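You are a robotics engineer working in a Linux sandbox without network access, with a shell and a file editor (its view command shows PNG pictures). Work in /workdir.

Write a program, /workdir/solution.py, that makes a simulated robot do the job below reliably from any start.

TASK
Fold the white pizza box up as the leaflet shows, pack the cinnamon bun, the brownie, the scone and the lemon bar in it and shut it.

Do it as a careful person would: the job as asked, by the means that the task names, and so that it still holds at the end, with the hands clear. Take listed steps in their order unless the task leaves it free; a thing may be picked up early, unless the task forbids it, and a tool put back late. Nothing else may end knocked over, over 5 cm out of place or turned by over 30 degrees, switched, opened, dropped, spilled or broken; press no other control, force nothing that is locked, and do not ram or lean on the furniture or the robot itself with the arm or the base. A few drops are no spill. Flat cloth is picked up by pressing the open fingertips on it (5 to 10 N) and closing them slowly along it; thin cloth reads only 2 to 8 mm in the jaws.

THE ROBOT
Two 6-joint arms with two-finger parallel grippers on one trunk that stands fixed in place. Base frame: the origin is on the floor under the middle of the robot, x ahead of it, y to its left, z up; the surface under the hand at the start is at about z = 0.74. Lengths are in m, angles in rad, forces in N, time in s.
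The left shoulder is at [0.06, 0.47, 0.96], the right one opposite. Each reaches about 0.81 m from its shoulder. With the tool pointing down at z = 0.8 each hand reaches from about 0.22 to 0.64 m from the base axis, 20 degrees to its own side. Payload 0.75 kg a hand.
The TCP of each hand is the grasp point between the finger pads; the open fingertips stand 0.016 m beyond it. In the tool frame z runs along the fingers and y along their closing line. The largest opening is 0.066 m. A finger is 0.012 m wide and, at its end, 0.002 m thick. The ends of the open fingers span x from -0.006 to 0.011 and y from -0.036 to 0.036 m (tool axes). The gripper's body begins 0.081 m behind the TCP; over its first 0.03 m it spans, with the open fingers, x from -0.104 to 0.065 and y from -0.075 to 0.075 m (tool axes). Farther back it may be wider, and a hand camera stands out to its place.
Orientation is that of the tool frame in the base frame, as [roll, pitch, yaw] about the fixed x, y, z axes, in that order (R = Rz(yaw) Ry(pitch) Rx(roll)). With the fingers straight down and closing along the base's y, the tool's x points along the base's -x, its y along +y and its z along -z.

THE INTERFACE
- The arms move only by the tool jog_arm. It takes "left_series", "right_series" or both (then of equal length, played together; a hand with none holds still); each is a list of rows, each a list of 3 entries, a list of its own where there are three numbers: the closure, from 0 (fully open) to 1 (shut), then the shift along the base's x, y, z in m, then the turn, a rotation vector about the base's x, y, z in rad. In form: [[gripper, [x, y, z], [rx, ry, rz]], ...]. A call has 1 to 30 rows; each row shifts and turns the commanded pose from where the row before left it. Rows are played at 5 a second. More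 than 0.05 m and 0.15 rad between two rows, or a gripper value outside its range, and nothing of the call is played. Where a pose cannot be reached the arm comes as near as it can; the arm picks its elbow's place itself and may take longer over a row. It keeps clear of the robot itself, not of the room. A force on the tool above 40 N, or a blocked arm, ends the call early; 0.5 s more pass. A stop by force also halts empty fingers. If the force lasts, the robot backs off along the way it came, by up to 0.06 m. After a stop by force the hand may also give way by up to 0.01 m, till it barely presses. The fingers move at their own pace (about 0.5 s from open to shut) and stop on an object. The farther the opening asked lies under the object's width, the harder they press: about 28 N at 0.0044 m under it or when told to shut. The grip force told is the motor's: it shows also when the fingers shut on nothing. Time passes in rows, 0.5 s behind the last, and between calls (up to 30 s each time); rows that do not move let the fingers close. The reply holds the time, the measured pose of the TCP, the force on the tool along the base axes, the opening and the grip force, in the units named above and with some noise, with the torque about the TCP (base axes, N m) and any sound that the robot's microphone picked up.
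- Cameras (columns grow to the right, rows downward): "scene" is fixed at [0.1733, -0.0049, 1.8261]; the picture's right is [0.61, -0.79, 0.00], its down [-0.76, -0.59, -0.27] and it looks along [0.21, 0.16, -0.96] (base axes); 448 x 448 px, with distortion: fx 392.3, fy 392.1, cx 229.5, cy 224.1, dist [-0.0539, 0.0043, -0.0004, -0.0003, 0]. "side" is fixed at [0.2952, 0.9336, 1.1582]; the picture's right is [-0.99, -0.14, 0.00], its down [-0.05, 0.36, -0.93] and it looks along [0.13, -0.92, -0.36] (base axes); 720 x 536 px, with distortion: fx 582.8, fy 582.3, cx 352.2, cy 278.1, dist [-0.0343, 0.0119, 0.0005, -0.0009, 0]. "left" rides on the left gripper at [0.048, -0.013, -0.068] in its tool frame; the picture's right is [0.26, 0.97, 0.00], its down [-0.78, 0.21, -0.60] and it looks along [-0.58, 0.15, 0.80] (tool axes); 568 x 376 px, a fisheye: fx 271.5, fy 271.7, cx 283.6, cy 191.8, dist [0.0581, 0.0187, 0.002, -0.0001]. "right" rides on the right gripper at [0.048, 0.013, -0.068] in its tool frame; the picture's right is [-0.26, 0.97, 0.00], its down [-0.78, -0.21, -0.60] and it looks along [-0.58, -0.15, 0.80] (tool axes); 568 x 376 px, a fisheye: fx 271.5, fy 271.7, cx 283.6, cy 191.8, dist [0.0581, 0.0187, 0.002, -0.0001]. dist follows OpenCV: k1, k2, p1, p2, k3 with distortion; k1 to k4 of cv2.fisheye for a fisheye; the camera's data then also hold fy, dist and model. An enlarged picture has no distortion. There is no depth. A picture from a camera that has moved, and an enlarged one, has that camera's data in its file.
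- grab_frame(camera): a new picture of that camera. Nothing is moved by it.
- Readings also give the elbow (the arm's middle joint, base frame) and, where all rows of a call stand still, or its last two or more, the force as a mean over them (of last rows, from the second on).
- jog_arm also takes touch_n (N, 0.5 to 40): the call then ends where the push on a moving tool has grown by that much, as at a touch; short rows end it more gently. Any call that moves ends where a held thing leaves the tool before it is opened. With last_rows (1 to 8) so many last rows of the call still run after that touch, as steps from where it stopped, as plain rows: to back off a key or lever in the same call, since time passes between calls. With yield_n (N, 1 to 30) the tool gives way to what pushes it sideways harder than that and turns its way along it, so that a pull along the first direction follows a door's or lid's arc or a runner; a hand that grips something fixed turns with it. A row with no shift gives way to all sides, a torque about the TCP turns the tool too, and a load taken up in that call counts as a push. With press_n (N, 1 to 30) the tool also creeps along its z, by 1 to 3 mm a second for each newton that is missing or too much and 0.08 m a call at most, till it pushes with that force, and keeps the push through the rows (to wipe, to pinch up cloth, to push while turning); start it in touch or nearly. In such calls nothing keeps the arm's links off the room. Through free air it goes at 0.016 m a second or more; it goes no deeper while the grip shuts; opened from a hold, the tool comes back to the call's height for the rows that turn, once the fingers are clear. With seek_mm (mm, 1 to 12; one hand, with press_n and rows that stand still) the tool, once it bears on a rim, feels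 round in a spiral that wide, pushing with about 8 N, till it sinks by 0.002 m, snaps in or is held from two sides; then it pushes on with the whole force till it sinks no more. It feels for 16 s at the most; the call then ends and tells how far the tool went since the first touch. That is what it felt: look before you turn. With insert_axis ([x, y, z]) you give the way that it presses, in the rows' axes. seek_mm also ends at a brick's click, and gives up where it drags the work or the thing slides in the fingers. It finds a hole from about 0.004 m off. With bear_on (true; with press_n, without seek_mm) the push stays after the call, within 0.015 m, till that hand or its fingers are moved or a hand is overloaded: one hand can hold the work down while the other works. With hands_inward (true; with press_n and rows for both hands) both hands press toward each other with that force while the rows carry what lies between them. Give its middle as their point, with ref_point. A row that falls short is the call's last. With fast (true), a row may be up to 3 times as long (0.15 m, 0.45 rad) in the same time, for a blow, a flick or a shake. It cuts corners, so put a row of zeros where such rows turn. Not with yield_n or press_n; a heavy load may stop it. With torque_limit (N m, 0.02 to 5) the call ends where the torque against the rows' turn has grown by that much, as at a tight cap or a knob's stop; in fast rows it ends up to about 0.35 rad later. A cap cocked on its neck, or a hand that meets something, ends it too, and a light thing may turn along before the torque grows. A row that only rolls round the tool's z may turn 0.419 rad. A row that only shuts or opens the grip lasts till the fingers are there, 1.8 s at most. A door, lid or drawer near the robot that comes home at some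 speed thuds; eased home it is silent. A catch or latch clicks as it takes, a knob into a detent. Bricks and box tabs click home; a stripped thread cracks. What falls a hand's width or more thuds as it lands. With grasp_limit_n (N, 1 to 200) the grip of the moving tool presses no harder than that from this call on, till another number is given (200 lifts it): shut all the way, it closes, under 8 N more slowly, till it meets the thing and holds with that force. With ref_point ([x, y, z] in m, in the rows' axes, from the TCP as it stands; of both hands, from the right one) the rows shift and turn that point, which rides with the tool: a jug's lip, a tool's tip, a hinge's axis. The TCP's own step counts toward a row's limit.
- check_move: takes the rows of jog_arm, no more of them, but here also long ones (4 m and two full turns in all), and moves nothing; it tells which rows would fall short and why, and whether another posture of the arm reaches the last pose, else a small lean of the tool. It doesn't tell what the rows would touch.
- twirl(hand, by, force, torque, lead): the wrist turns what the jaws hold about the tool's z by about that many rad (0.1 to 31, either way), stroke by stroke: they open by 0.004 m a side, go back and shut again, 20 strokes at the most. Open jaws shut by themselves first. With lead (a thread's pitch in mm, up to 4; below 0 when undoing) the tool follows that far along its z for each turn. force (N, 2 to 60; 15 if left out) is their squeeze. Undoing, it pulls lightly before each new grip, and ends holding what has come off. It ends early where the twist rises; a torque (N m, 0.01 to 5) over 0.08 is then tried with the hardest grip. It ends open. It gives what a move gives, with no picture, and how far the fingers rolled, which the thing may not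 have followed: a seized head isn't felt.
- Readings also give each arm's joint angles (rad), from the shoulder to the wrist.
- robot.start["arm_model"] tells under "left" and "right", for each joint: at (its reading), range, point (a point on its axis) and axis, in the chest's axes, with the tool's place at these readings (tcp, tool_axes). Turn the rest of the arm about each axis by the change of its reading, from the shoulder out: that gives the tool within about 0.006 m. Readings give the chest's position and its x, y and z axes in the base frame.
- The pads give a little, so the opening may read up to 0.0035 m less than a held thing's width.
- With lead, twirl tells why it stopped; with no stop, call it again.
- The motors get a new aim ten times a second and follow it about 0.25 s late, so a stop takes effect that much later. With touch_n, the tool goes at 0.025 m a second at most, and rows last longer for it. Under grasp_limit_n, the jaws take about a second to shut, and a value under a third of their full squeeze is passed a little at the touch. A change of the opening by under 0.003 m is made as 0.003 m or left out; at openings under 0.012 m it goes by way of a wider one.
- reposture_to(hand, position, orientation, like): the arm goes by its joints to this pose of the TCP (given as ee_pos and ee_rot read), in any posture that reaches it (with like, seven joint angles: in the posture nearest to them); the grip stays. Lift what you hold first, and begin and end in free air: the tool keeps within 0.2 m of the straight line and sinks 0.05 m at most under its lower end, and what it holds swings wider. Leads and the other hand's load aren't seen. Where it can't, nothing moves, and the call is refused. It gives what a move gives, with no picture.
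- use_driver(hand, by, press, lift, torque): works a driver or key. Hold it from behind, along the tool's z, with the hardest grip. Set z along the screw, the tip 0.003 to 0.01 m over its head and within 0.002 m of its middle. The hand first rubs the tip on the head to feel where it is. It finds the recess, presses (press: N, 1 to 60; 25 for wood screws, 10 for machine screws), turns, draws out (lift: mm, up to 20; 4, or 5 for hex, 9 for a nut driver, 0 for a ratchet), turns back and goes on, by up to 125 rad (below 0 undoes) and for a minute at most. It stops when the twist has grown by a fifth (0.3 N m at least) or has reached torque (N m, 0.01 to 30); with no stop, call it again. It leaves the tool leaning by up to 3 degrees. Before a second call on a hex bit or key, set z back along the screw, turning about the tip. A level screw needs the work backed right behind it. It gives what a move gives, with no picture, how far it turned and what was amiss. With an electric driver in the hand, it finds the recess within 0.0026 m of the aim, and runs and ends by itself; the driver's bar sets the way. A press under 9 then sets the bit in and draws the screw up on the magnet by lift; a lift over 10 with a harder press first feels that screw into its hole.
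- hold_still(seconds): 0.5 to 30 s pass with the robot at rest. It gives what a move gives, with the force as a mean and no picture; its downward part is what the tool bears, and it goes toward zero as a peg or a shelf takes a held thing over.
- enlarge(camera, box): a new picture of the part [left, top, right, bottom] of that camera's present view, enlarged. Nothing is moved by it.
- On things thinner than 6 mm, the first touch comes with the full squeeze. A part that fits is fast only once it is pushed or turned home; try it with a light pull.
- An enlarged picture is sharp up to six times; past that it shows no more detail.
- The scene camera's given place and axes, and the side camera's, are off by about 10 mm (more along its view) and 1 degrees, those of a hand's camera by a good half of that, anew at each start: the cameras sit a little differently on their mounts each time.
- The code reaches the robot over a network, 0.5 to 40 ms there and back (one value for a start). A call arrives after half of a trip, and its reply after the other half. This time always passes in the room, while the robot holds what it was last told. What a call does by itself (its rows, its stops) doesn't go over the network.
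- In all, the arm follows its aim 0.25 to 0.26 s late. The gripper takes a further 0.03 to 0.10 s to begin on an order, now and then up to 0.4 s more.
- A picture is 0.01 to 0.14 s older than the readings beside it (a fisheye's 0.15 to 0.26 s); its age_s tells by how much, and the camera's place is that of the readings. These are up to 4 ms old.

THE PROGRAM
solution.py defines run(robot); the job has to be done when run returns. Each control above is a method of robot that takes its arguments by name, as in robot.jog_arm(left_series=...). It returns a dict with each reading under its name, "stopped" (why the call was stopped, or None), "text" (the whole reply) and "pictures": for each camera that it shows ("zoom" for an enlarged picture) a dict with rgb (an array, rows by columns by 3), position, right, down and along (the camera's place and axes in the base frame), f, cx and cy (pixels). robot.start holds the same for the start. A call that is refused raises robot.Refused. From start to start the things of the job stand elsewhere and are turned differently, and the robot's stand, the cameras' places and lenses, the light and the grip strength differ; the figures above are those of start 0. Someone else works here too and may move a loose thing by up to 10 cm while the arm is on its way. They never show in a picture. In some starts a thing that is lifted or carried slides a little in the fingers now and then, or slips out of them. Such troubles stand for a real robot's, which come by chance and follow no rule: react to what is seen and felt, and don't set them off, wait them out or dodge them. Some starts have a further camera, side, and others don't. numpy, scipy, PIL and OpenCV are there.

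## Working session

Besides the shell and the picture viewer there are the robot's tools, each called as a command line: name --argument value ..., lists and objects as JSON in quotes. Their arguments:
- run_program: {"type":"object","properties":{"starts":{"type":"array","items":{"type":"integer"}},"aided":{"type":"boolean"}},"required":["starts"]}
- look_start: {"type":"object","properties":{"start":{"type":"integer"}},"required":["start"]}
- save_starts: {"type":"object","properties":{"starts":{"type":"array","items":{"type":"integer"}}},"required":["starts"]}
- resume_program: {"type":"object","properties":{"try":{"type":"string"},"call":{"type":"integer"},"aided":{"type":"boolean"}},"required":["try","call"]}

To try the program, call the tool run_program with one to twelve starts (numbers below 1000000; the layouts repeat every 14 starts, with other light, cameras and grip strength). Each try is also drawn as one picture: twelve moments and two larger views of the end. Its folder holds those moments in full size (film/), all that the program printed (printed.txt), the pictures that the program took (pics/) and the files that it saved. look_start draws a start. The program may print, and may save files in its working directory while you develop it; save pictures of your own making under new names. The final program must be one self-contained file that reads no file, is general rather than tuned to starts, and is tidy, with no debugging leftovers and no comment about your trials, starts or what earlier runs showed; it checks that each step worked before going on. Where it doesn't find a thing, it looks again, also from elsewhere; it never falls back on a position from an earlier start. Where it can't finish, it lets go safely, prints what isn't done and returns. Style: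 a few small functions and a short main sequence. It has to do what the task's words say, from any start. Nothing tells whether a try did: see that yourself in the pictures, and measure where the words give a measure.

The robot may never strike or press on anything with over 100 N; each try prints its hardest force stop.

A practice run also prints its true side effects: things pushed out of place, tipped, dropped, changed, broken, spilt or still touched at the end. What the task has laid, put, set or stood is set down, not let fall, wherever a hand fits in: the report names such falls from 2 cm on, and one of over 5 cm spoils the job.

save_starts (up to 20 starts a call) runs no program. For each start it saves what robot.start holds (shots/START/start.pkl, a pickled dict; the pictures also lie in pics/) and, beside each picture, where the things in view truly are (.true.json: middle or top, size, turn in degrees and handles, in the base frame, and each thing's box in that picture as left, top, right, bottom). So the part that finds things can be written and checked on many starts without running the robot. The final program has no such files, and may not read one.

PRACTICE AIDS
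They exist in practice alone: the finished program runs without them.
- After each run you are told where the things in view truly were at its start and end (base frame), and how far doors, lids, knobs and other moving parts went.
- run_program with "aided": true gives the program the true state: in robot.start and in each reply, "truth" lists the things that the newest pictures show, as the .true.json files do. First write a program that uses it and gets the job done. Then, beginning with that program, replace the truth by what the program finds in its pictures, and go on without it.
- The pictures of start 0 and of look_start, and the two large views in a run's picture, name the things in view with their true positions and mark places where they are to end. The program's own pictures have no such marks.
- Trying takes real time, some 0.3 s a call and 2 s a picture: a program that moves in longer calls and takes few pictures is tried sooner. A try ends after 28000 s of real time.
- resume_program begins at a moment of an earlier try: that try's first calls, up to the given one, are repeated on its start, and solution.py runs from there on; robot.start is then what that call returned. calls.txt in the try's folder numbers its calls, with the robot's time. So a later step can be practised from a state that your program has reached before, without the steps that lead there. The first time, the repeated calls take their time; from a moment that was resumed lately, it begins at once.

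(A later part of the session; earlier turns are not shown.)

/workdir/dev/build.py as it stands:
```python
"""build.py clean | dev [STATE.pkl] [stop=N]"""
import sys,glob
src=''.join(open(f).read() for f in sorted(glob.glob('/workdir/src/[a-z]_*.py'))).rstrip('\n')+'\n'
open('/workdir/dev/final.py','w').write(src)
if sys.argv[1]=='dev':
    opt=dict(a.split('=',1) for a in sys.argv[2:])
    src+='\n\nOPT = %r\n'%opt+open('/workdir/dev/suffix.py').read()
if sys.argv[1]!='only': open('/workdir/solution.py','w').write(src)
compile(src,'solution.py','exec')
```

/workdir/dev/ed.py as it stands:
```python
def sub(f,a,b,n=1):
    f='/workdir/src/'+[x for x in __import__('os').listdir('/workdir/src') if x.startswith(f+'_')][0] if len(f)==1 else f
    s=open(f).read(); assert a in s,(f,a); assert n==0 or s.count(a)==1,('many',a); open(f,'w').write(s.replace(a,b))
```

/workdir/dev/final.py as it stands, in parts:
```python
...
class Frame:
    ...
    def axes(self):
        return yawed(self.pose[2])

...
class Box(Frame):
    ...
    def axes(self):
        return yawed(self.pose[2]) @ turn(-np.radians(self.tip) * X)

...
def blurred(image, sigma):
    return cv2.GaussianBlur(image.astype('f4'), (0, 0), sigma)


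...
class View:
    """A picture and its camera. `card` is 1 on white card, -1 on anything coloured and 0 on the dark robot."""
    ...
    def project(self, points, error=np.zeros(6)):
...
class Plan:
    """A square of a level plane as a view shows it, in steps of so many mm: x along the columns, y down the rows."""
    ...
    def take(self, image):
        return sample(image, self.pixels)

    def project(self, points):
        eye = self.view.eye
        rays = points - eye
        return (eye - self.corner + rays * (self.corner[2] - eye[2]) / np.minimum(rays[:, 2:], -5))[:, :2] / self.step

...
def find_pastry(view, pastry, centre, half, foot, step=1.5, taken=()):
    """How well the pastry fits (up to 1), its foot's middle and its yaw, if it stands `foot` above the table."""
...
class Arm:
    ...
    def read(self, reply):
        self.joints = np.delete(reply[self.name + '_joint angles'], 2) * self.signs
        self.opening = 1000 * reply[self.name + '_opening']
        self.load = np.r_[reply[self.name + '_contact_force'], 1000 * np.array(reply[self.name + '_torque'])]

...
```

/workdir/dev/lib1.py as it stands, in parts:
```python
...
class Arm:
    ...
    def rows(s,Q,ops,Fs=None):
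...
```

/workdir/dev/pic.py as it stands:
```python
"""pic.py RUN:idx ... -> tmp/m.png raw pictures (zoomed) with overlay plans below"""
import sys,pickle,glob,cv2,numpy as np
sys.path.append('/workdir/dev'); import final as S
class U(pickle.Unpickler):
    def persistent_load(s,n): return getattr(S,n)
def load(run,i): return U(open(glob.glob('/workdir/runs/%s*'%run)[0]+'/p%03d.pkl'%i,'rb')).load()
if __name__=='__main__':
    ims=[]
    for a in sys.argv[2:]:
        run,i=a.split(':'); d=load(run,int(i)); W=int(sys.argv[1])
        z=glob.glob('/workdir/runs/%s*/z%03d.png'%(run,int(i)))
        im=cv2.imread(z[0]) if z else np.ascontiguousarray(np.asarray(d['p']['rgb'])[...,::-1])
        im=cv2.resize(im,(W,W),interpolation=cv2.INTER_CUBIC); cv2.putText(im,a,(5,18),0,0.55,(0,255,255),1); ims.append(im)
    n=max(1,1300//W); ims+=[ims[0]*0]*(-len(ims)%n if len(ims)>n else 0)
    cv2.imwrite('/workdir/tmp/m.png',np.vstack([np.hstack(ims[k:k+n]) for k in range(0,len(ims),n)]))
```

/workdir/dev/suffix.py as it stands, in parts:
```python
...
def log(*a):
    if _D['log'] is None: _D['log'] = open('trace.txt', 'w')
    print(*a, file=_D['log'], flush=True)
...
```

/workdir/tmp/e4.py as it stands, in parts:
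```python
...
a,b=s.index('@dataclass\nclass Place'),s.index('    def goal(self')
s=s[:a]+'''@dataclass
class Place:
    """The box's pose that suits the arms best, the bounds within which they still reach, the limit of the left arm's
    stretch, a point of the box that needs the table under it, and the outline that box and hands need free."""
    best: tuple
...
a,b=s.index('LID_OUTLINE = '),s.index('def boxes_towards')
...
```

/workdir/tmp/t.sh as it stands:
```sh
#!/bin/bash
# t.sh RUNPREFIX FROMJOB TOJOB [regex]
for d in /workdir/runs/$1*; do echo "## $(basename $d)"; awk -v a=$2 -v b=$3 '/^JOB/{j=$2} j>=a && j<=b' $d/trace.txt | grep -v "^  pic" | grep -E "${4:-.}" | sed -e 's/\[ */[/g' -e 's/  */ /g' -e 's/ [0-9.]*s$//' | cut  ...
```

View /workdir/tmp/m.png

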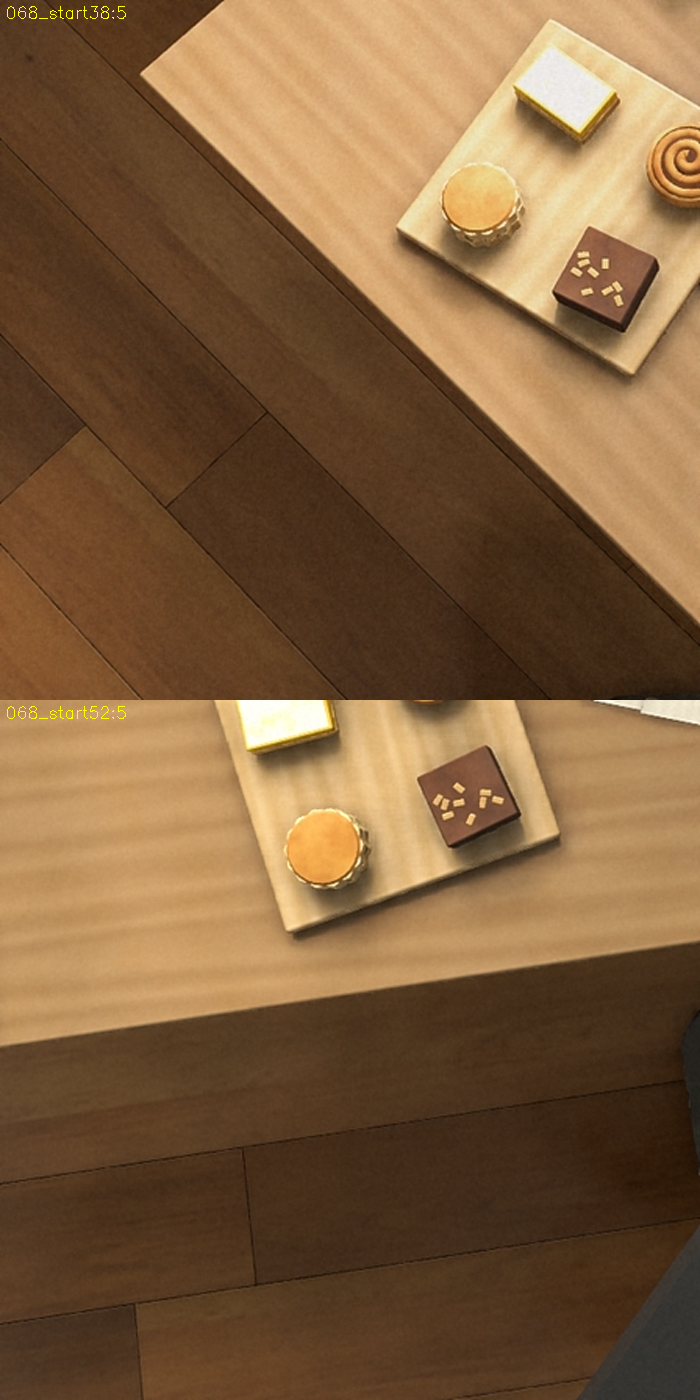

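```bash
cd /workdir && tmp/t.sh 068_start52 1 2 | sed -n 45,135p | cut -c1-200; python3 dev/pic.py 500 068_start52:15 068_start52:18 068_start52:39 068_start52:44
```

```text
c40 49s slide:941 | r e[-1 0 1] F[2 -5 2] o46.2
 L13 [402. -133. -62.1] moved [0.1 0. -0. ] mis 0.01 err [-2. -16. -0.1]
c42 51s slide:944 | r e[0 -3 -2] F[1 -1 -3] o46.2
c43 52s feel:921 | r e[0 -7 -1] F[-2 6 -24] o45.9
c44 54s slide:948 | r e[2 -1 0] F[1 -2 -19] o46.2
c45 55s slide:949 | r e[1 2 3] F[0 1 3] o46.2
 L14 [405.2 -122. -61.9] moved [5.2 2. 0.1] mis 0.02 err [-2.8 -16. 0.1]
c47 60s slide:941 | l e[0 -3 3] F[13 4 0] o45.9 | r e[-1 0 -1] F[-1 5 -1] o46.2
 L15 [405.3 -122.1 -62. ] moved [0.1 -0.1 -0.1] mis 0.09 err [-2.7 -16.1 -0. ]
c49 62s slide:944 | l e[3 -2 5] F[8 4 -2] o45.9 | r e[0 -3 -1] F[0 -1 -2] o46.2
c50 63s feel:921 | l e[0 -4 2] F[3 0 -19] o45.9 | r e[0 -7 -1] F[-2 6 -24] o46.2
c51 64s feel:921 | l e[-1 -4 0] F[-7 -2 -8] o45.9 | r e[0 -7 0] F[-2 10 -26] o46.2
c52 67s slide:948 | l e[0 6 -3] F[-4 0 -1] o45.9 | r e[-6 1 1] F[3 3 -4] o46.5
c53 69s slide:949 | l e[1 2 2] F[0 0 3] o45.9 | r e[-2 2 3] F[0 1 2] o46.2
 L16 [418.2 -100.1 -51.9] moved [18.2 23.9 -15. ] mis 0.44 err [12.2 2.9 7.1]
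 L18 [403.6 -119.8 -58.6] moved [-11.4 -5.8 -1.7] mis 0.06 err [-2.4 -16.8 0.4]
c57 73s slide:941 | l e[1 -1 4] F[11 4 -1] o45.9 | r e[2 -1 0] F[0 -6 3] o46.2
 L19 [403.7 -119.2 -58.6] moved [0.1 0.5 -0. ] mis 0.08 err [-2.3 -16.2 0.4]
c59 76s slide:944 | l e[1 -1 2] F[10 3 -2] o45.9 | r e[2 -3 -1] F[-1 -1 -1] o46.2
c60 76s feel:921 | l e[-3 -2 -1] F[10 3 -18] o46.2 | r e[2 -6 0] F[-3 9 -24] o46.2
c61 79s slide:948 | l e[0 7 -3] F[-2 0 -2] o45.9 | r e[-7 1 1] F[3 2 -4] o46.2
c62 81s slide:949 | l e[3 4 1] F[0 1 3] o45.9 | r e[-2 2 2] F[0 0 4] o46.2
 L20 [420.4 -99.2 -48.6] moved [20.4 24.8 -15. ] mis 0.44 err [15.4 3.8 7.4]
 L22 [402.9 -118.7 -56.1] moved [-7.1 5.3 2.5] mis 0.06 err [-2.1 -15.7 -0.1]
c66 85s slide:941 | l e[1 0 3] F[11 3 -1] o45.9 | r e[1 -1 0] F[0 -6 2] o46.2
 L23 [402.9 -119.2 -56.1] moved [0. -0.4 0. ] mis 0.08 err [-2.1 -16.2 -0.1]
c68 88s slide:944 | l e[1 1 3] F[10 3 -2] o45.9 | r e[1 -3 -1] F[0 -1 -2] o46.2
c69 89s feel:921 | l e[-2 0 0] F[3 0 -17] o46.2 | r e[2 -6 0] F[-2 9 -23] o46.2
c70 92s slide:948 | l e[1 7 -1] F[-1 0 -1] o45.9 | r e[-6 2 1] F[2 0 -6] o46.5
c71 93s slide:949 | l e[2 4 0] F[0 0 4] o45.9 | r e[-3 2 2] F[0 0 3] o46.2
 L24 [413.6 -104.9 -46. ] moved [13.6 19.1 -14.9] mis 0.42 err [9.6 -2.9 7. ]
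 L26 [401.9 -118.3 -53. ] moved [-8.1 -4.3 -1.9] mis 0.05 err [-2.1 -16.3 0. ]
c75 98s slide:941 | l e[1 -2 4] F[8 2 -1] o45.9 | r e[2 -2 0] F[0 -6 1] o46.2
 L27 [401.8 -118.4 -52.9] moved [-0.1 -0. 0.1] mis 0.09 err [-2.2 -16.4 0.1]
c77 100s slide:944 | l e[1 -1 3] F[9 2 -2] o45.9 | r e[0 -2 -1] F[0 -2 -2] o46.2
c78 101s feel:921 | l e[-2 -2 2] F[10 2 -21] o46.2 | r e[1 -6 0] F[-3 7 -23] o46.2
c79 102s feel:921 | l e[-3 -2 -1] F[-2 0 -6] o45.9 | r e[1 -6 0] F[-2 7 -22] o46.2
c80 105s slide:948 | l e[0 9 -3] F[1 -1 -3] o45.9 | r e[-6 1 1] F[3 0 -6] o46.5
c81 107s slide:949 | l e[3 4 1] F[1 0 3] o45.9 | r e[-3 1 1] F[1 0 3] o46.2
 L28 [410.3 -107.3 -43. ] moved [10.3 16.7 -15. ] mis 0.41 err [6.3 -6.3 7. ]
 L30 [401.7 -116.6 -49.9] moved [-3.3 -2.6 -1.9] mis 0.04 err [-2.3 -15.6 0.1]
c85 112s slide:941 | l e[1 -1 4] F[12 2 0] o45.9 | r e[2 -3 0] F[-1 -5 1] o46.2
 L31 [401.7 -117. -50. ] moved [0. -0.5 -0.1] mis 0.07 err [-2.3 -16. 0. ]
c87 114s slide:944 | l e[1 -1 4] F[11 3 -1] o45.9 | r e[-1 -3 -2] F[-1 -1 -2] o46.2
c88 115s feel:921 | l e[-2 0 3] F[6 -1 -20] o46.2 | r e[0 -6 0] F[-2 8 -26] o46.2
c89 116s feel:921 | l e[-3 0 -1] F[-5 -1 -8] o45.9 | r e[-1 -6 0] F[-1 6 -21] o46.2
c90 119s slide:948 | l e[2 11 -3] F[-1 0 -3] o45.9 | r e[-7 2 1] F[2 0 -5] o46.2
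c91 121s slide:949 | l e[2 4 2] F[1 0 3] o45.9 | r e[-3 1 2] F[0 0 3] o46.2
 L32 [404.1 -117.6 -39.9] moved [4.1 6.4 -15. ] mis 0.34 err [1.1 -15.6 5.1]
 L34 [400.6 -117.9 -45. ] moved [-4.4 -3.9 -0.1] mis 0.04 err [-2.4 -15.9 0. ]
 !! not yet
c95 126s survey:830 | l e[0 0 1] F[-3 0 -3] o45.9 | r e[0 -3 1] F[-1 -2 -2] o46.2
c96 126s reposture:579 | l e[-1 0 0] F[1 0 -2] o45.9
c97 127s reposture:579 | r e[0 -2 -2] F[0 1 -2] o46.2
 L35 [400.5 -117.9 -44.9] moved [-0.1 -0.1 0.1] mis 0.01 err [-2.5 -15.9 0.1]
 food cinnamon bun 0.89 [584.9 59.6 750. ] 0 err [-4.1 -14.4] yaw -31.0 tilt 0
 food lemon bar 0.85 [631.4 139.1 750. ] 55 err [-3.6 -14.9] yaw 54.0 tilt 0
 food brownie 0.92 [509.9 104.6 750. ] 65 err [-4.1 -16.4] yaw -24.0 tilt 0
 food scone 0.95 [553.4 185.6 750. ] 0 err [-5.6 -14.4] yaw -10.0 tilt 0
c101 132s slide:941 | l e[1 -3 3] F[13 1 0] o45.9 | r e[0 0 0] F[0 5 -1] o46.2
 L38 [400.5 -117.9 -44.9] moved [-0. 0. 0.] mis 0.07 err [-2.5 -15.9 0.1]
c103 134s slide:944 | l e[0 -5 2] F[-2 0 -2] o45.9 | r e[0 -2 -2] F[-1 -2 -2] o46.2
c104 135s feel:921 | l e[-4 -2 0] F[6 -1 -17] o46.2 | r e[0 -5 0] F[-1 6 -25] o46.2
c105 138s slide:948 | l e[3 9 -2] F[-1 -1 -2] o45.5 | r e[-5 4 1] F[3 -1 -14] o45.9
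c106 140s slide:949 | l e[4 4 3] F[0 -1 4] o45.9 | r e[-2 2 1] F[1 0 3] o46.2
 L39 [402.4 -114.8 -34.9] moved [2.4 5.2 -15. ] mis 0.14 err [-1.6 -14.8 1.1]
c108 143s slide:941 | l e[1 0 2] F[12 0 -1] o45.9 | r e[1 -2 0] F[-2 -6 2] o46.2
 L40 [401.7 -116. -35.9] moved [-0.7 -1.2 -1. ] mis 0.08 err [-2.3 -16. 0.1]
c110 145s slide:944 | l e[2 -1 3] F[12 -1 -2] o45.9 | r e[-1 -2 -2] F[0 -1 -2] o46.2
c111 146s feel:921 | l e[-1 1 2] F[4 -2 -19] o45.9 | r e[-1 -6 0] F[0 9 -22] o46.2
c112 147s feel:921 | l e[-2 2 0] F[3 1 -7] o45.9 | r e[-2 -6 0] F[1 7 -22] o46.2
c113 150s slide:948 | l e[8 10 -1] F[-2 -1 -5] o45.9 | r e[-1 0 0] F[3 4 -13] o46.2
c114 151s slide:949 | l e[4 1 2] F[1 -1 4] o45.9 | r e[0 1 2] F[-1 1 3] o46.2
 L41 [399.8 -114.6 -20.8] moved [-0.2 5.4 -10.9] mis 0.10 err [-2.2 -15.6 0.2]
c116 154s slide:941 | l e[-1 -1 1] F[9 -2 0] o45.9 | r e[1 -1 1] F[-3 -5 2] o46.2
 L42 [399.4 -115. -20.9] moved [-0.4 -0.3 -0.1] mis 0.05 err [-2.6 -16. 0.1]
c118 156s slide:944 | l e[0 -1 1] F[-1 1 -1] o45.9 | r e[-1 -2 0] F[-1 -1 -2] o46.2
c119 157s feel:921 | l e[-4 1 -1] F[2 -2 -18] o45.9 | r e[-3 -7 -1] F[1 6 -23] o46.2
c120 159s slide:948 | l e[9 9 -1] F[0 -4 -6] o45.9 | r e[-2 1 1] F[3 3 -17] o46.5
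c121 161s slide:949 | l e[2 1 -1] F[0 0 3] o45.9 | r e[-1 1 1] F[0 0 3] o46.2
 L43 [401.5 -114.1 -13.1] moved [1.5 5.9 -9.1] mis 0.05 err [-2.5 -15.1 0.9]
c123 163s slide:941 | l e[0 -1 2] F[8 -3 -1] o45.9 | r e[1 -2 0] F[-4 -4 2] o46.2
 L44 [401.5 -114.5 -13.2] moved [-0. -0.4 -0.1] mis 0.01 err [-2.5 -15.5 0.8]
c125 164s slide:944 | l e[0 -1 0] F[-2 1 -2] o45.9 | r e[-1 -3 -2] F[-1 -1 -1] o46.2
c126 166s feel:921 | l e[-3 2 -1] F[7 -5 -19] o45.9 | r e[-3 -6 0] F[3 7 -24] o46.2
c127 167s slide:948 | l e[9 9 0] F[-2 -2 -6] o45.9 | r e[-3 0 1] F[3 2 -7] o45.9
c128 169s slide:949 | l e[4 2 0] F[0 -1 3] o45.9 | r e[0 2 1] F[0 1 3] o46.2
 L45 [401.9 -114.5 -11.6] moved [1.9 5.5 -7.6] mis 0.02 err [-3.1 -15.5 0.4]
c130 171s slide:941 | l e[0 -1 1] F[7 -3 -1] o45.9 | r e[0 -2 0] F[-4 -5 2] o46.2
 L46 [401.9 -114.3 -11.6] moved [0. 0.3 -0. ] mis 0.01 err [-3.1 -15.3 0.4]
c132 173s slide:944 | l e[-3 -1 -2] F[0 0 -2] o45.9 | r e[-1 -2 -1] F[0 -1 -1] o46.2
```

View /workdir/tmp/m.png

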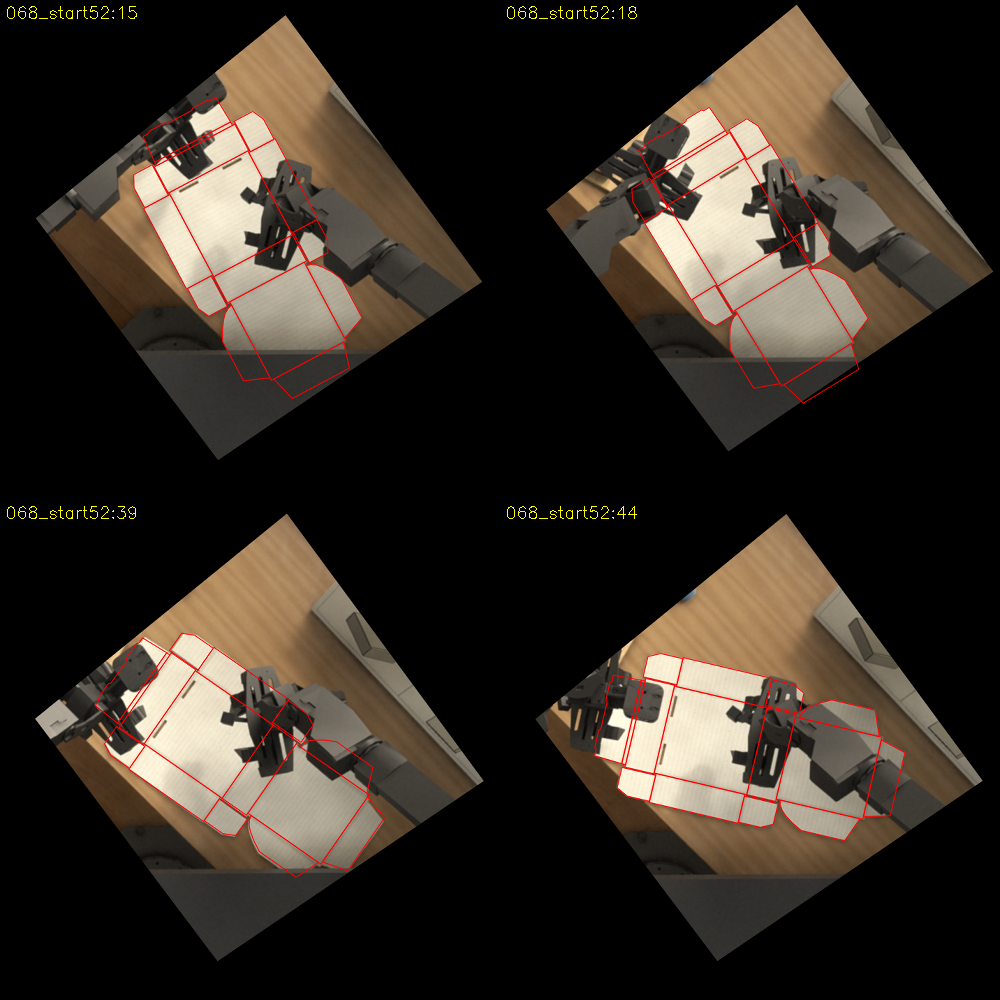

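```bash
cd /workdir && cat dev/pic.py; ls tmp/*.py | head -80; grep -c "food" runs/06*/trace.txt
```

```text
"""pic.py RUN:idx ... -> tmp/m.png raw pictures (zoomed) with overlay plans below"""
import sys,pickle,glob,cv2,numpy as np
sys.path.append('/workdir/dev'); import final as S
class U(pickle.Unpickler):
    def persistent_load(s,n): return getattr(S,n)
def load(run,i): return U(open(glob.glob('/workdir/runs/%s*'%run)[0]+'/p%03d.pkl'%i,'rb')).load()
if __name__=='__main__':
    ims=[]
    for a in sys.argv[2:]:
        run,i=a.split(':'); d=load(run,int(i)); W=int(sys.argv[1])
        z=glob.glob('/workdir/runs/%s*/z%03d.png'%(run,int(i)))
        im=cv2.imread(z[0]) if z else np.ascontiguousarray(np.asarray(d['p']['rgb'])[...,::-1])
        im=cv2.resize(im,(W,W),interpolation=cv2.INTER_CUBIC); cv2.putText(im,a,(5,18),0,0.55,(0,255,255),1); ims.append(im)
    n=max(1,1300//W); ims+=[ims[0]*0]*(-len(ims)%n if len(ims)>n else 0)
    cv2.imwrite('/workdir/tmp/m.png',np.vstack([np.hstack(ims[k:k+n]) for k in range(0,len(ims),n)]))
tmp/a.py
tmp/al.py
tmp/brd.py
tmp/brd2.py
tmp/cls.py
tmp/cls2.py
tmp/crowd.py
tmp/d1.py
tmp/d2.py
tmp/d3.py
tmp/d4.py
tmp/e1.py
tmp/e2.py
tmp/e3.py
tmp/e4.py
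tmp/est.py
tmp/est2.py
tmp/est3.py
tmp/far.py
tmp/lc.py
tmp/lf.py
tmp/lv.py
tmp/mv.py
tmp/pk.py
tmp/s1.py
tmp/s2.py
tmp/s3.py
tmp/s4.py
tmp/t1.py
tmp/t2.py
tmp/t3.py
tmp/t4.py
tmp/t5.py
tmp/t6.py
tmp/t7.py
tmp/v1.py
tmp/v2.py
tmp/v3.py
tmp/v4.py
runs/060_start15/trace.txt:13
runs/060_start16/trace.txt:13
runs/060_start19/trace.txt:8
runs/061_start15/trace.txt:13
runs/061_start17/trace.txt:8
runs/061_start20/trace.txt:8
runs/062_start28/trace.txt:34
runs/062_start29/trace.txt:36
runs/062_start30/trace.txt:36
runs/062_start31/trace.txt:31
runs/063_start32/trace.txt:31
runs/063_start33/trace.txt:28
runs/063_start34/trace.txt:28
runs/063_start35/trace.txt:13
runs/063_start39/trace.txt:33
runs/063_start41/trace.txt:33
runs/063_start42/trace.txt:4
runs/063_start44/trace.txt:33
runs/064_start35/trace.txt:36
runs/064_start41/trace.txt:36
runs/064_start42/trace.txt:31
runs/066_start22/trace.txt:9
runs/066_start23/trace.txt:33
runs/066_start26/trace.txt:28
runs/067_start36/trace.txt:28
runs/067_start45/trace.txt:28
runs/067_start46/trace.txt:28
runs/067_start47/trace.txt:15
runs/067_start48/trace.txt:28
runs/067_start49/trace.txt:28
runs/068_start38/trace.txt:21
runs/068_start51/trace.txt:33
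runs/068_start52/trace.txt:41
runs/068_start53/trace.txt:33
```

```bash
cd /workdir && cat > tmp/bs.py <<'EOF'
"""bun/scone texture statistics"""
import sys,glob,re,pickle; sys.path.append('dev'); import pic,numpy as np,cv2, final as S
np.set_printoptions(linewidth=220,suppress=True,precision=3)
items=[]
for tr in sorted(glob.glob('runs/06[2-9]*/trace.txt')):
    run=tr.split('/')[1]; seen=[]
    for m in re.finditer(r'pic (\d+) call \d+ scene (find_pastries|locate)',open(tr).read()): seen.append(int(m[1]))
    for i in seen:
        try: d=pic.load(run,i)
        except Exception as e: continue
        if d['p']['f']<500: continue
        items.append((run,i,dict(p=d['p'],truth=d['truth'],scene=d['scene'])))
pickle.dump(items,open('tmp/food.pkl','wb')); print(len(items))
EOF
python3 tmp/bs.py; cat > tmp/bs2.py <<'EOF'
import sys,glob,re,pickle; sys.path.append('dev'); import numpy as np,cv2, final as S
np.set_printoptions(linewidth=220,suppress=True,precision=3)
items=pickle.load(open('tmp/food.pkl','rb')); out={}
for run,i,d in items:
    v=S.View(d['p']); v.eye,v.axes=d['scene']
    for t in d['truth']:
        if t['name'] in('cinnamon bun','scone') and t['centre'][2]>0.7:
            c=1000*np.array(t['centre']); px=v.project(c); H,W=v.rgb.shape[:2]
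            if not (60<px[0]<W-60 and 60<px[1]<H-60): continue
            P={p.name:p for p in S.PASTRIES}; foot=t['foot_top_z'][0]*1000-740
            sc,f,_=S.find_pastry(v,P[t['name']],c,25,foot,1.5)
            so,_,_=S.find_pastry(v,P['scone' if t['name']!='scone' else 'cinnamon bun'],c,25,foot,1.5)
            plan=S.Plan(v,[*f[:2],740+foot+23],40,1.5); g=np.log(np.maximum(plan.take(v.rgb)[...,1],6)); step=1.5
            gr=S.blurred(np.abs(S.blurred(g,1/step)-S.blurred(g,3/step)),6/step); k=len(g)//2
            out.setdefault(run,{}).setdefault(t['name'],[]).append((sc,so,gr[k,k]))
for run,o in out.items():
    print(run,*['| %s own %.2f other %.2f grain %.3f-%.3f'%(n[:5],min(a[0] for a in l),max(a[1] for a in l),min(a[2] for a in l),max(a[2] for a in l)) for n,l in sorted(o.items())])
EOF
python3 tmp/bs2.py
```

```text
278
062_start28 | cinna own 0.92 other 0.00 grain 0.155-0.160 | scone own 0.97 other 0.36 grain 0.008-0.008
062_start29 | cinna own 0.64 other 0.46 grain 0.026-0.144 | scone own 0.94 other 0.38 grain 0.004-0.010
062_start30 | cinna own 0.94 other 0.17 grain 0.133-0.158 | scone own 0.97 other 0.47 grain 0.007-0.008
062_start31 | cinna own 0.94 other 0.02 grain 0.171-0.182 | scone own 0.97 other 0.52 grain 0.008-0.011
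063_start32 | cinna own 0.94 other 0.03 grain 0.120-0.154 | scone own 0.97 other 0.40 grain 0.008-0.011
063_start33 | cinna own 0.90 other 0.03 grain 0.171-0.195 | scone own 0.95 other 0.61 grain 0.008-0.012
063_start34 | cinna own 0.92 other 0.03 grain 0.144-0.170 | scone own 0.95 other 0.52 grain 0.008-0.013
063_start35 | cinna own 0.95 other 0.00 grain 0.140-0.140 | scone own 0.97 other 0.34 grain 0.008-0.009
063_start39 | cinna own 0.92 other 0.02 grain 0.142-0.168 | scone own 0.95 other 0.48 grain 0.009-0.010
063_start41 | cinna own 0.59 other 0.37 grain 0.026-0.178 | scone own 0.91 other 0.67 grain 0.004-0.012
063_start42 | scone own 0.97 other 0.23 grain 0.009-0.009
063_start44 | cinna own 0.25 other 0.84 grain 0.019-0.148 | scone own 0.93 other 0.39 grain 0.003-0.010
064_start35 | cinna own 0.94 other 0.00 grain 0.139-0.164 | scone own 0.97 other 0.43 grain 0.008-0.010
064_start41 | cinna own 0.59 other 0.37 grain 0.025-0.176 | scone own 0.91 other 0.65 grain 0.004-0.013
064_start42 | cinna own 0.93 other 0.01 grain 0.153-0.177 | scone own 0.91 other 0.60 grain 0.009-0.012
066_start22 | cinna own 0.93 other 0.01 grain 0.152-0.152 | scone own 0.98 other 0.46 grain 0.008-0.008
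066_start23 | cinna own 0.93 other 0.01 grain 0.155-0.168 | scone own 0.90 other 0.56 grain 0.009-0.010
066_start26 | cinna own 0.92 other 0.03 grain 0.112-0.159 | scone own 0.95 other 0.48 grain 0.008-0.009
067_start36 | cinna own 0.85 other 0.03 grain 0.132-0.169 | scone own 0.96 other 0.52 grain 0.007-0.012
067_start45 | cinna own 0.93 other 0.01 grain 0.159-0.175 | scone own 0.97 other 0.48 grain 0.008-0.011
067_start46 | cinna own 0.92 other 0.02 grain 0.158-0.172 | scone own 0.97 other 0.51 grain 0.008-0.011
067_start47 | cinna own 0.87 other 0.01 grain 0.179-0.198 | scone own 0.95 other 0.62 grain 0.008-0.008
067_start48 | cinna own 0.90 other 0.01 grain 0.165-0.174 | scone own 0.97 other 0.49 grain 0.008-0.011
067_start49 | cinna own 0.90 other 0.14 grain 0.123-0.168 | scone own 0.95 other 0.40 grain 0.007-0.010
068_start38 | cinna own 0.73 other 0.14 grain 0.164-0.174 | scone own 0.65 other 0.72 grain 0.009-0.010
068_start51 | cinna own 0.84 other 0.27 grain 0.155-0.200 | scone own 0.91 other 0.57 grain 0.008-0.011
068_start52 | cinna own 0.89 other 0.09 grain 0.158-0.191 | scone own 0.95 other 0.60 grain 0.008-0.010
068_start53 | cinna own 0.91 other 0.01 grain 0.154-0.180 | scone own 0.95 other 0.59 grain 0.008-0.010
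```

```bash
cd /workdir && cat > tmp/bs3.py <<'EOF'
import sys,glob,re,pickle; sys.path.append('dev'); import numpy as np,cv2, final as S
items=pickle.load(open('tmp/food.pkl','rb')); rows=[]
for want in sys.argv[1:]:
    r,k=want.split(':'); run,i,d=[x for x in items if x[0].endswith(r)][int(k)]
    v=S.View(d['p']); v.eye,v.axes=d['scene']; c=np.mean([1000*np.array(t['centre']) for t in d['truth'] if t['name'] in ('cinnamon bun','scone','brownie','lemon bar') and t['centre'][2]>.7],0)
    plan=S.Plan(v,[*c[:2],770],130,1); rgb=plan.take(v.rgb); R,G,B=np.moveaxis(np.log(np.maximum(rgb,6)),-1,0)
    def g(x,s): return cv2.cvtColor(np.clip(128+(x-np.median(x))*s,0,255).astype('u1'),cv2.COLOR_GRAY2BGR)
    rows.append(np.hstack([np.clip(rgb[...,::-1],0,255).astype('u1'),g(G-B,200),g(R-B,150),g(R-G,300),g(R,150)]))
cv2.imwrite('tmp/m.png',np.vstack(rows))
EOF
python3 tmp/bs3.py 068_start38:1 068_start38:2 068_start52:1 067_start47:1
```

```text
(no output)
```

View /workdir/tmp/m.png

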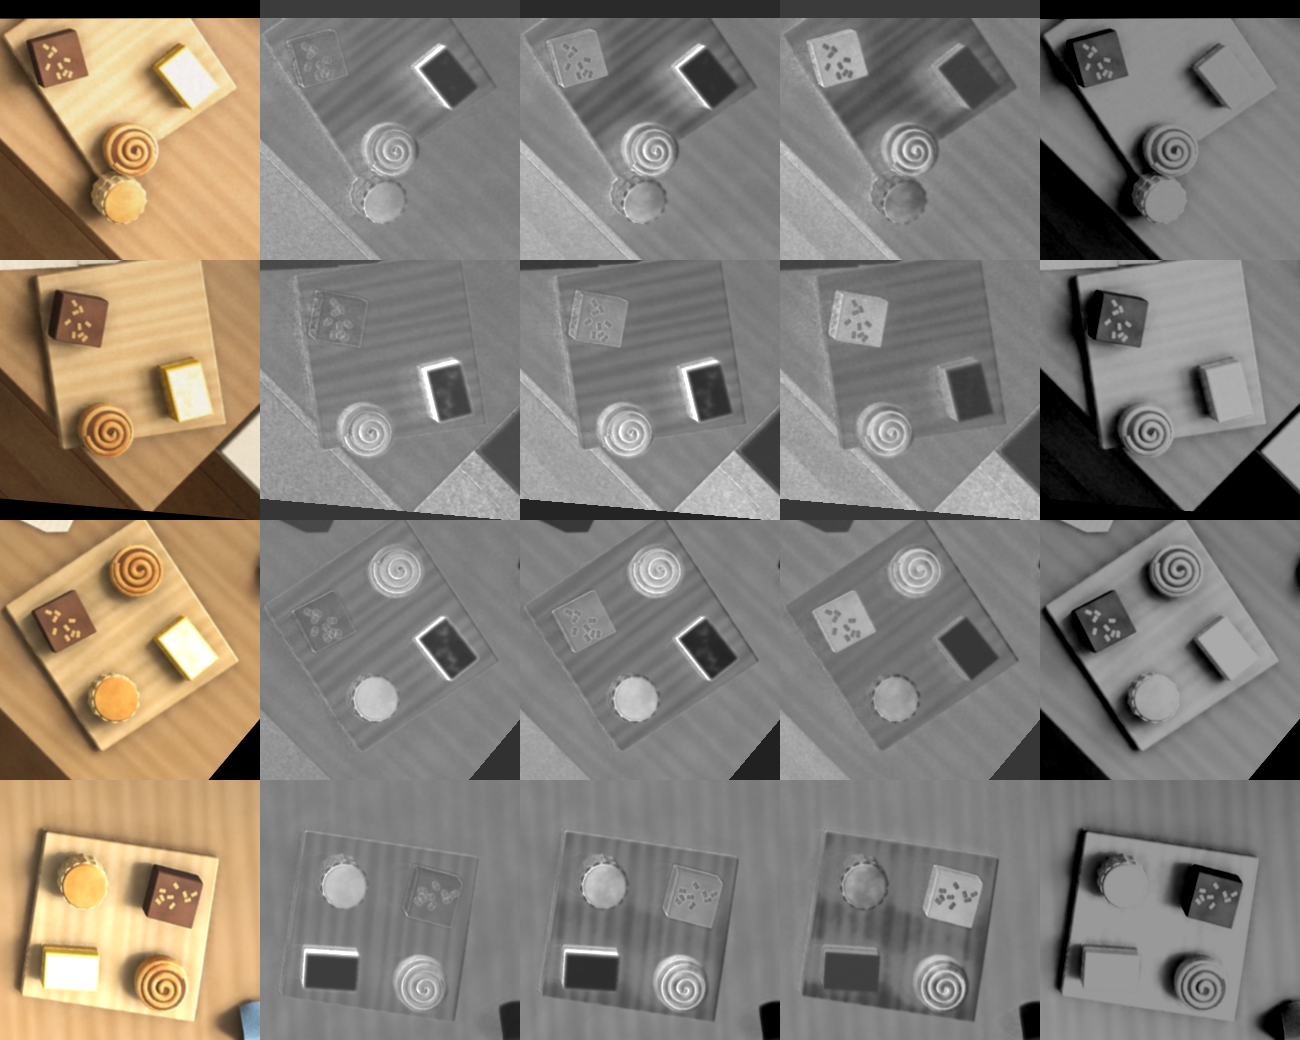

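```bash
cd /workdir && cat > tmp/bs4.py <<'EOF'
import sys,glob,re,pickle; sys.path.append('dev'); import numpy as np,cv2, final as S
np.set_printoptions(linewidth=220,suppress=True,precision=2)
items=pickle.load(open('tmp/food.pkl','rb')); P={p.name:p for p in S.PASTRIES}; res={}
for run,i,d in items:
    v=S.View(d['p']); v.eye,v.axes=d['scene']; H,W=v.rgb.shape[:2]
    ray=v.axes@[(W/2-v.lens['cx'])/v.lens['f'],(H/2-v.lens['cy'])/v.lens['f'],1]; c=v.eye+ray*(750-v.eye[2])/ray[2]
    size=W/v.lens['f']*np.linalg.norm(c-v.eye); half=max(20,(size-120)/2)
    for n in sys.argv[1:]:
        n=[k for k in P if k.startswith(n)][0]; t=[t for t in d['truth'] if t['name']==n]; taken=[]
        if t:
            tc=1000*np.array(t[0]['centre']); taken=[np.r_[tc[:2],750+P[n].seen]]; px=v.project(tc)
            if np.abs(tc-c)[:2].max()<half and 60<px[0]<W-60 and 60<px[1]<H-60 and t[0]['tilt']<5:
                s,f,_=S.find_pastry(v,P[n],tc,25,10); res.setdefault((n,'true',size>600),[]).append((round(s,2),run[4:]+':%d'%i))
        s,f,_=S.find_pastry(v,P[n],c,half,10,taken=taken)
        near=[u['name'][:5] for u in d['truth'] if 'centre' in u and np.linalg.norm(1000*np.array(u['centre'][:2])-f[:2])<35 and 'pizza' not in u['name']]
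        res.setdefault((n,'false',size>600),[]).append((round(s,2),run[4:]+':%d'%i,*near))
for k,l in sorted(res.items()): print(k,len(l),sorted(l,reverse=k[1]=='false')[:7])
EOF
time python3 tmp/bs4.py cinn scone
```

```text
('cinnamon bun', 'false', np.False_) 274 [(0.84, 'start51:110', 'brown'), (0.84, 'start44:91', 'brown'), (0.83, 'start53:97', 'brown'), (0.83, 'start49:96', 'brown'), (0.83, 'start35:99', 'brown'), (0.82, 'start52:153', 'brown'), (0.82, 'start51:116', 'brown')]
('cinnamon bun', 'false', np.True_) 4 [(0.68, 'start29:6'), (0.58, 'start41:6'), (0.57, 'start41:6'), (0.46, 'start44:6')]
('cinnamon bun', 'true', np.False_) 177 [(0.73, 'start38:8'), (0.78, 'start38:27'), (0.78, 'start38:29'), (0.78, 'start38:46'), (0.84, 'start36:102'), (0.84, 'start51:7'), (0.84, 'start51:94')]
('cinnamon bun', 'true', np.True_) 4 [(0.25, 'start44:6'), (0.59, 'start41:6'), (0.59, 'start41:6'), (0.64, 'start29:6')]
('scone', 'false', np.False_) 274 [(0.87, 'start45:5'), (0.82, 'start42:5'), (0.82, 'start42:5'), (0.64, 'start28:94'), (0.64, 'start28:88'), (0.64, 'start28:86'), (0.63, 'start28:91')]
('scone', 'false', np.True_) 4 [(0.84, 'start44:6', 'cinna'), (0.74, 'start29:6'), (0.54, 'start41:6'), (0.54, 'start41:6')]
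('scone', 'true', np.False_) 174 [(0.79, 'start38:5'), (0.91, 'start23:142'), (0.91, 'start42:109'), (0.91, 'start51:7'), (0.92, 'start41:100'), (0.92, 'start41:34'), (0.92, 'start41:73')]
('scone', 'true', np.True_) 4 [(0.91, 'start41:6'), (0.91, 'start41:6'), (0.93, 'start44:6'), (0.94, 'start29:6')]
real	0m10.528s
user	0m10.396s
sys	0m0.302s
```

```bash
cd /workdir && python3 - <<'EOF'
import sys; sys.path.append('/workdir/dev')
from ed import sub
sub('c','''    grain = blurred(np.abs(blurred(green, 1 / step) - blurred(green, 3 / step)), 6 / step)
    rimmed = (cv2.dilate(yellow, np.ones((int(50 / step),) * 2, 'u1')) - blurred(yellow, 7 / step)) / 0.3

    def stands_out(image):
        return (blurred(image, 7 / step) - blurred(image, 35 / step)) / 0.08

    image, likeness = {'cinnamon bun': (yellow, np.minimum(stands_out(yellow), grain / 0.015 - 1)),
                       'scone': (yellow, np.minimum(stands_out(yellow), 2 - grain / 0.015)),
                       'brownie': (cocoa, stands_out(cocoa) * 1.5),
                       'lemon bar': (np.minimum(yellow, np.median(yellow) + 0.4), rimmed)}[pastry.name]
''','''    grain = blurred(np.abs(blurred(green, 1 / step) - blurred(green, 3 / step)), 5 / step)
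    core = np.ones((int(20 / step),) * 2, 'u1')

    def stands_out(image):
        return (blurred(image, 7 / step) - blurred(image, 35 / step)) / 0.08

    def below_rim(image):
        return cv2.dilate(image, np.ones((int(50 / step),) * 2, 'u1')) - blurred(image, 7 / step)

    image, *signs = {
        'cinnamon bun': (yellow, stands_out(yellow), cv2.erode(grain, core) / 0.015 - 1, 4 - below_rim(red) / 0.17),
        'scone': (yellow, stands_out(yellow), 2 - grain / 0.015, blurred(grain, 14 / step) / (grain + 0.002) - 1),
        'brownie': (cocoa, stands_out(cocoa) * 1.5),
        'lemon bar': (np.minimum(yellow, np.median(yellow) + 0.4), below_rim(yellow) / 0.3)}[pastry.name]
    likeness = np.min(signs, 0)
''')
EOF
python3 dev/build.py only; time python3 tmp/bs4.py cinn scone
```

```text
('cinnamon bun', 'false', np.False_) 274 [(0.83, 'start51:110', 'brown'), (0.82, 'start45:5', 'bun b'), (0.79, 'start51:116', 'brown'), (0.74, 'start44:91', 'brown'), (0.72, 'start52:153', 'brown'), (0.67, 'start46:100', 'brown'), (0.67, 'start32:87', 'brown')]
('cinnamon bun', 'false', np.True_) 4 [(0.64, 'start29:6'), (0.35, 'start41:6'), (0.35, 'start41:6'), (0.2, 'start44:6')]
('cinnamon bun', 'true', np.False_) 177 [(0.73, 'start38:8'), (0.78, 'start38:27'), (0.78, 'start38:29'), (0.78, 'start38:46'), (0.78, 'start41:77'), (0.84, 'start36:102'), (0.84, 'start41:89')]
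('cinnamon bun', 'true', np.True_) 4 [(0.04, 'start44:6'), (0.29, 'start41:6'), (0.29, 'start41:6'), (0.3, 'start29:6')]
('scone', 'false', np.False_) 274 [(0.87, 'start45:5'), (0.82, 'start42:5'), (0.82, 'start42:5'), (0.64, 'start28:94'), (0.64, 'start28:88'), (0.64, 'start28:86'), (0.63, 'start28:91')]
('scone', 'false', np.True_) 4 [(0.67, 'start44:6'), (0.56, 'start29:6'), (0.53, 'start41:6'), (0.53, 'start41:6')]
('scone', 'true', np.False_) 174 [(0.79, 'start38:5'), (0.83, 'start42:5'), (0.83, 'start42:5'), (0.83, 'start44:38'), (0.88, 'start29:90'), (0.88, 'start49:80'), (0.89, 'start44:7')]
('scone', 'true', np.True_) 4 [(0.35, 'start44:6'), (0.83, 'start29:6'), (0.91, 'start41:6'), (0.91, 'start41:6')]
real	0m11.024s
user	0m10.959s
sys	0m0.287s
```

```bash
cd /workdir && python3 dev/pic.py 420 068_start51:110 067_start45:5 064_start42:5 062_start28:94 063_start44:6 064_start41:77
```

```text
(no output)
```

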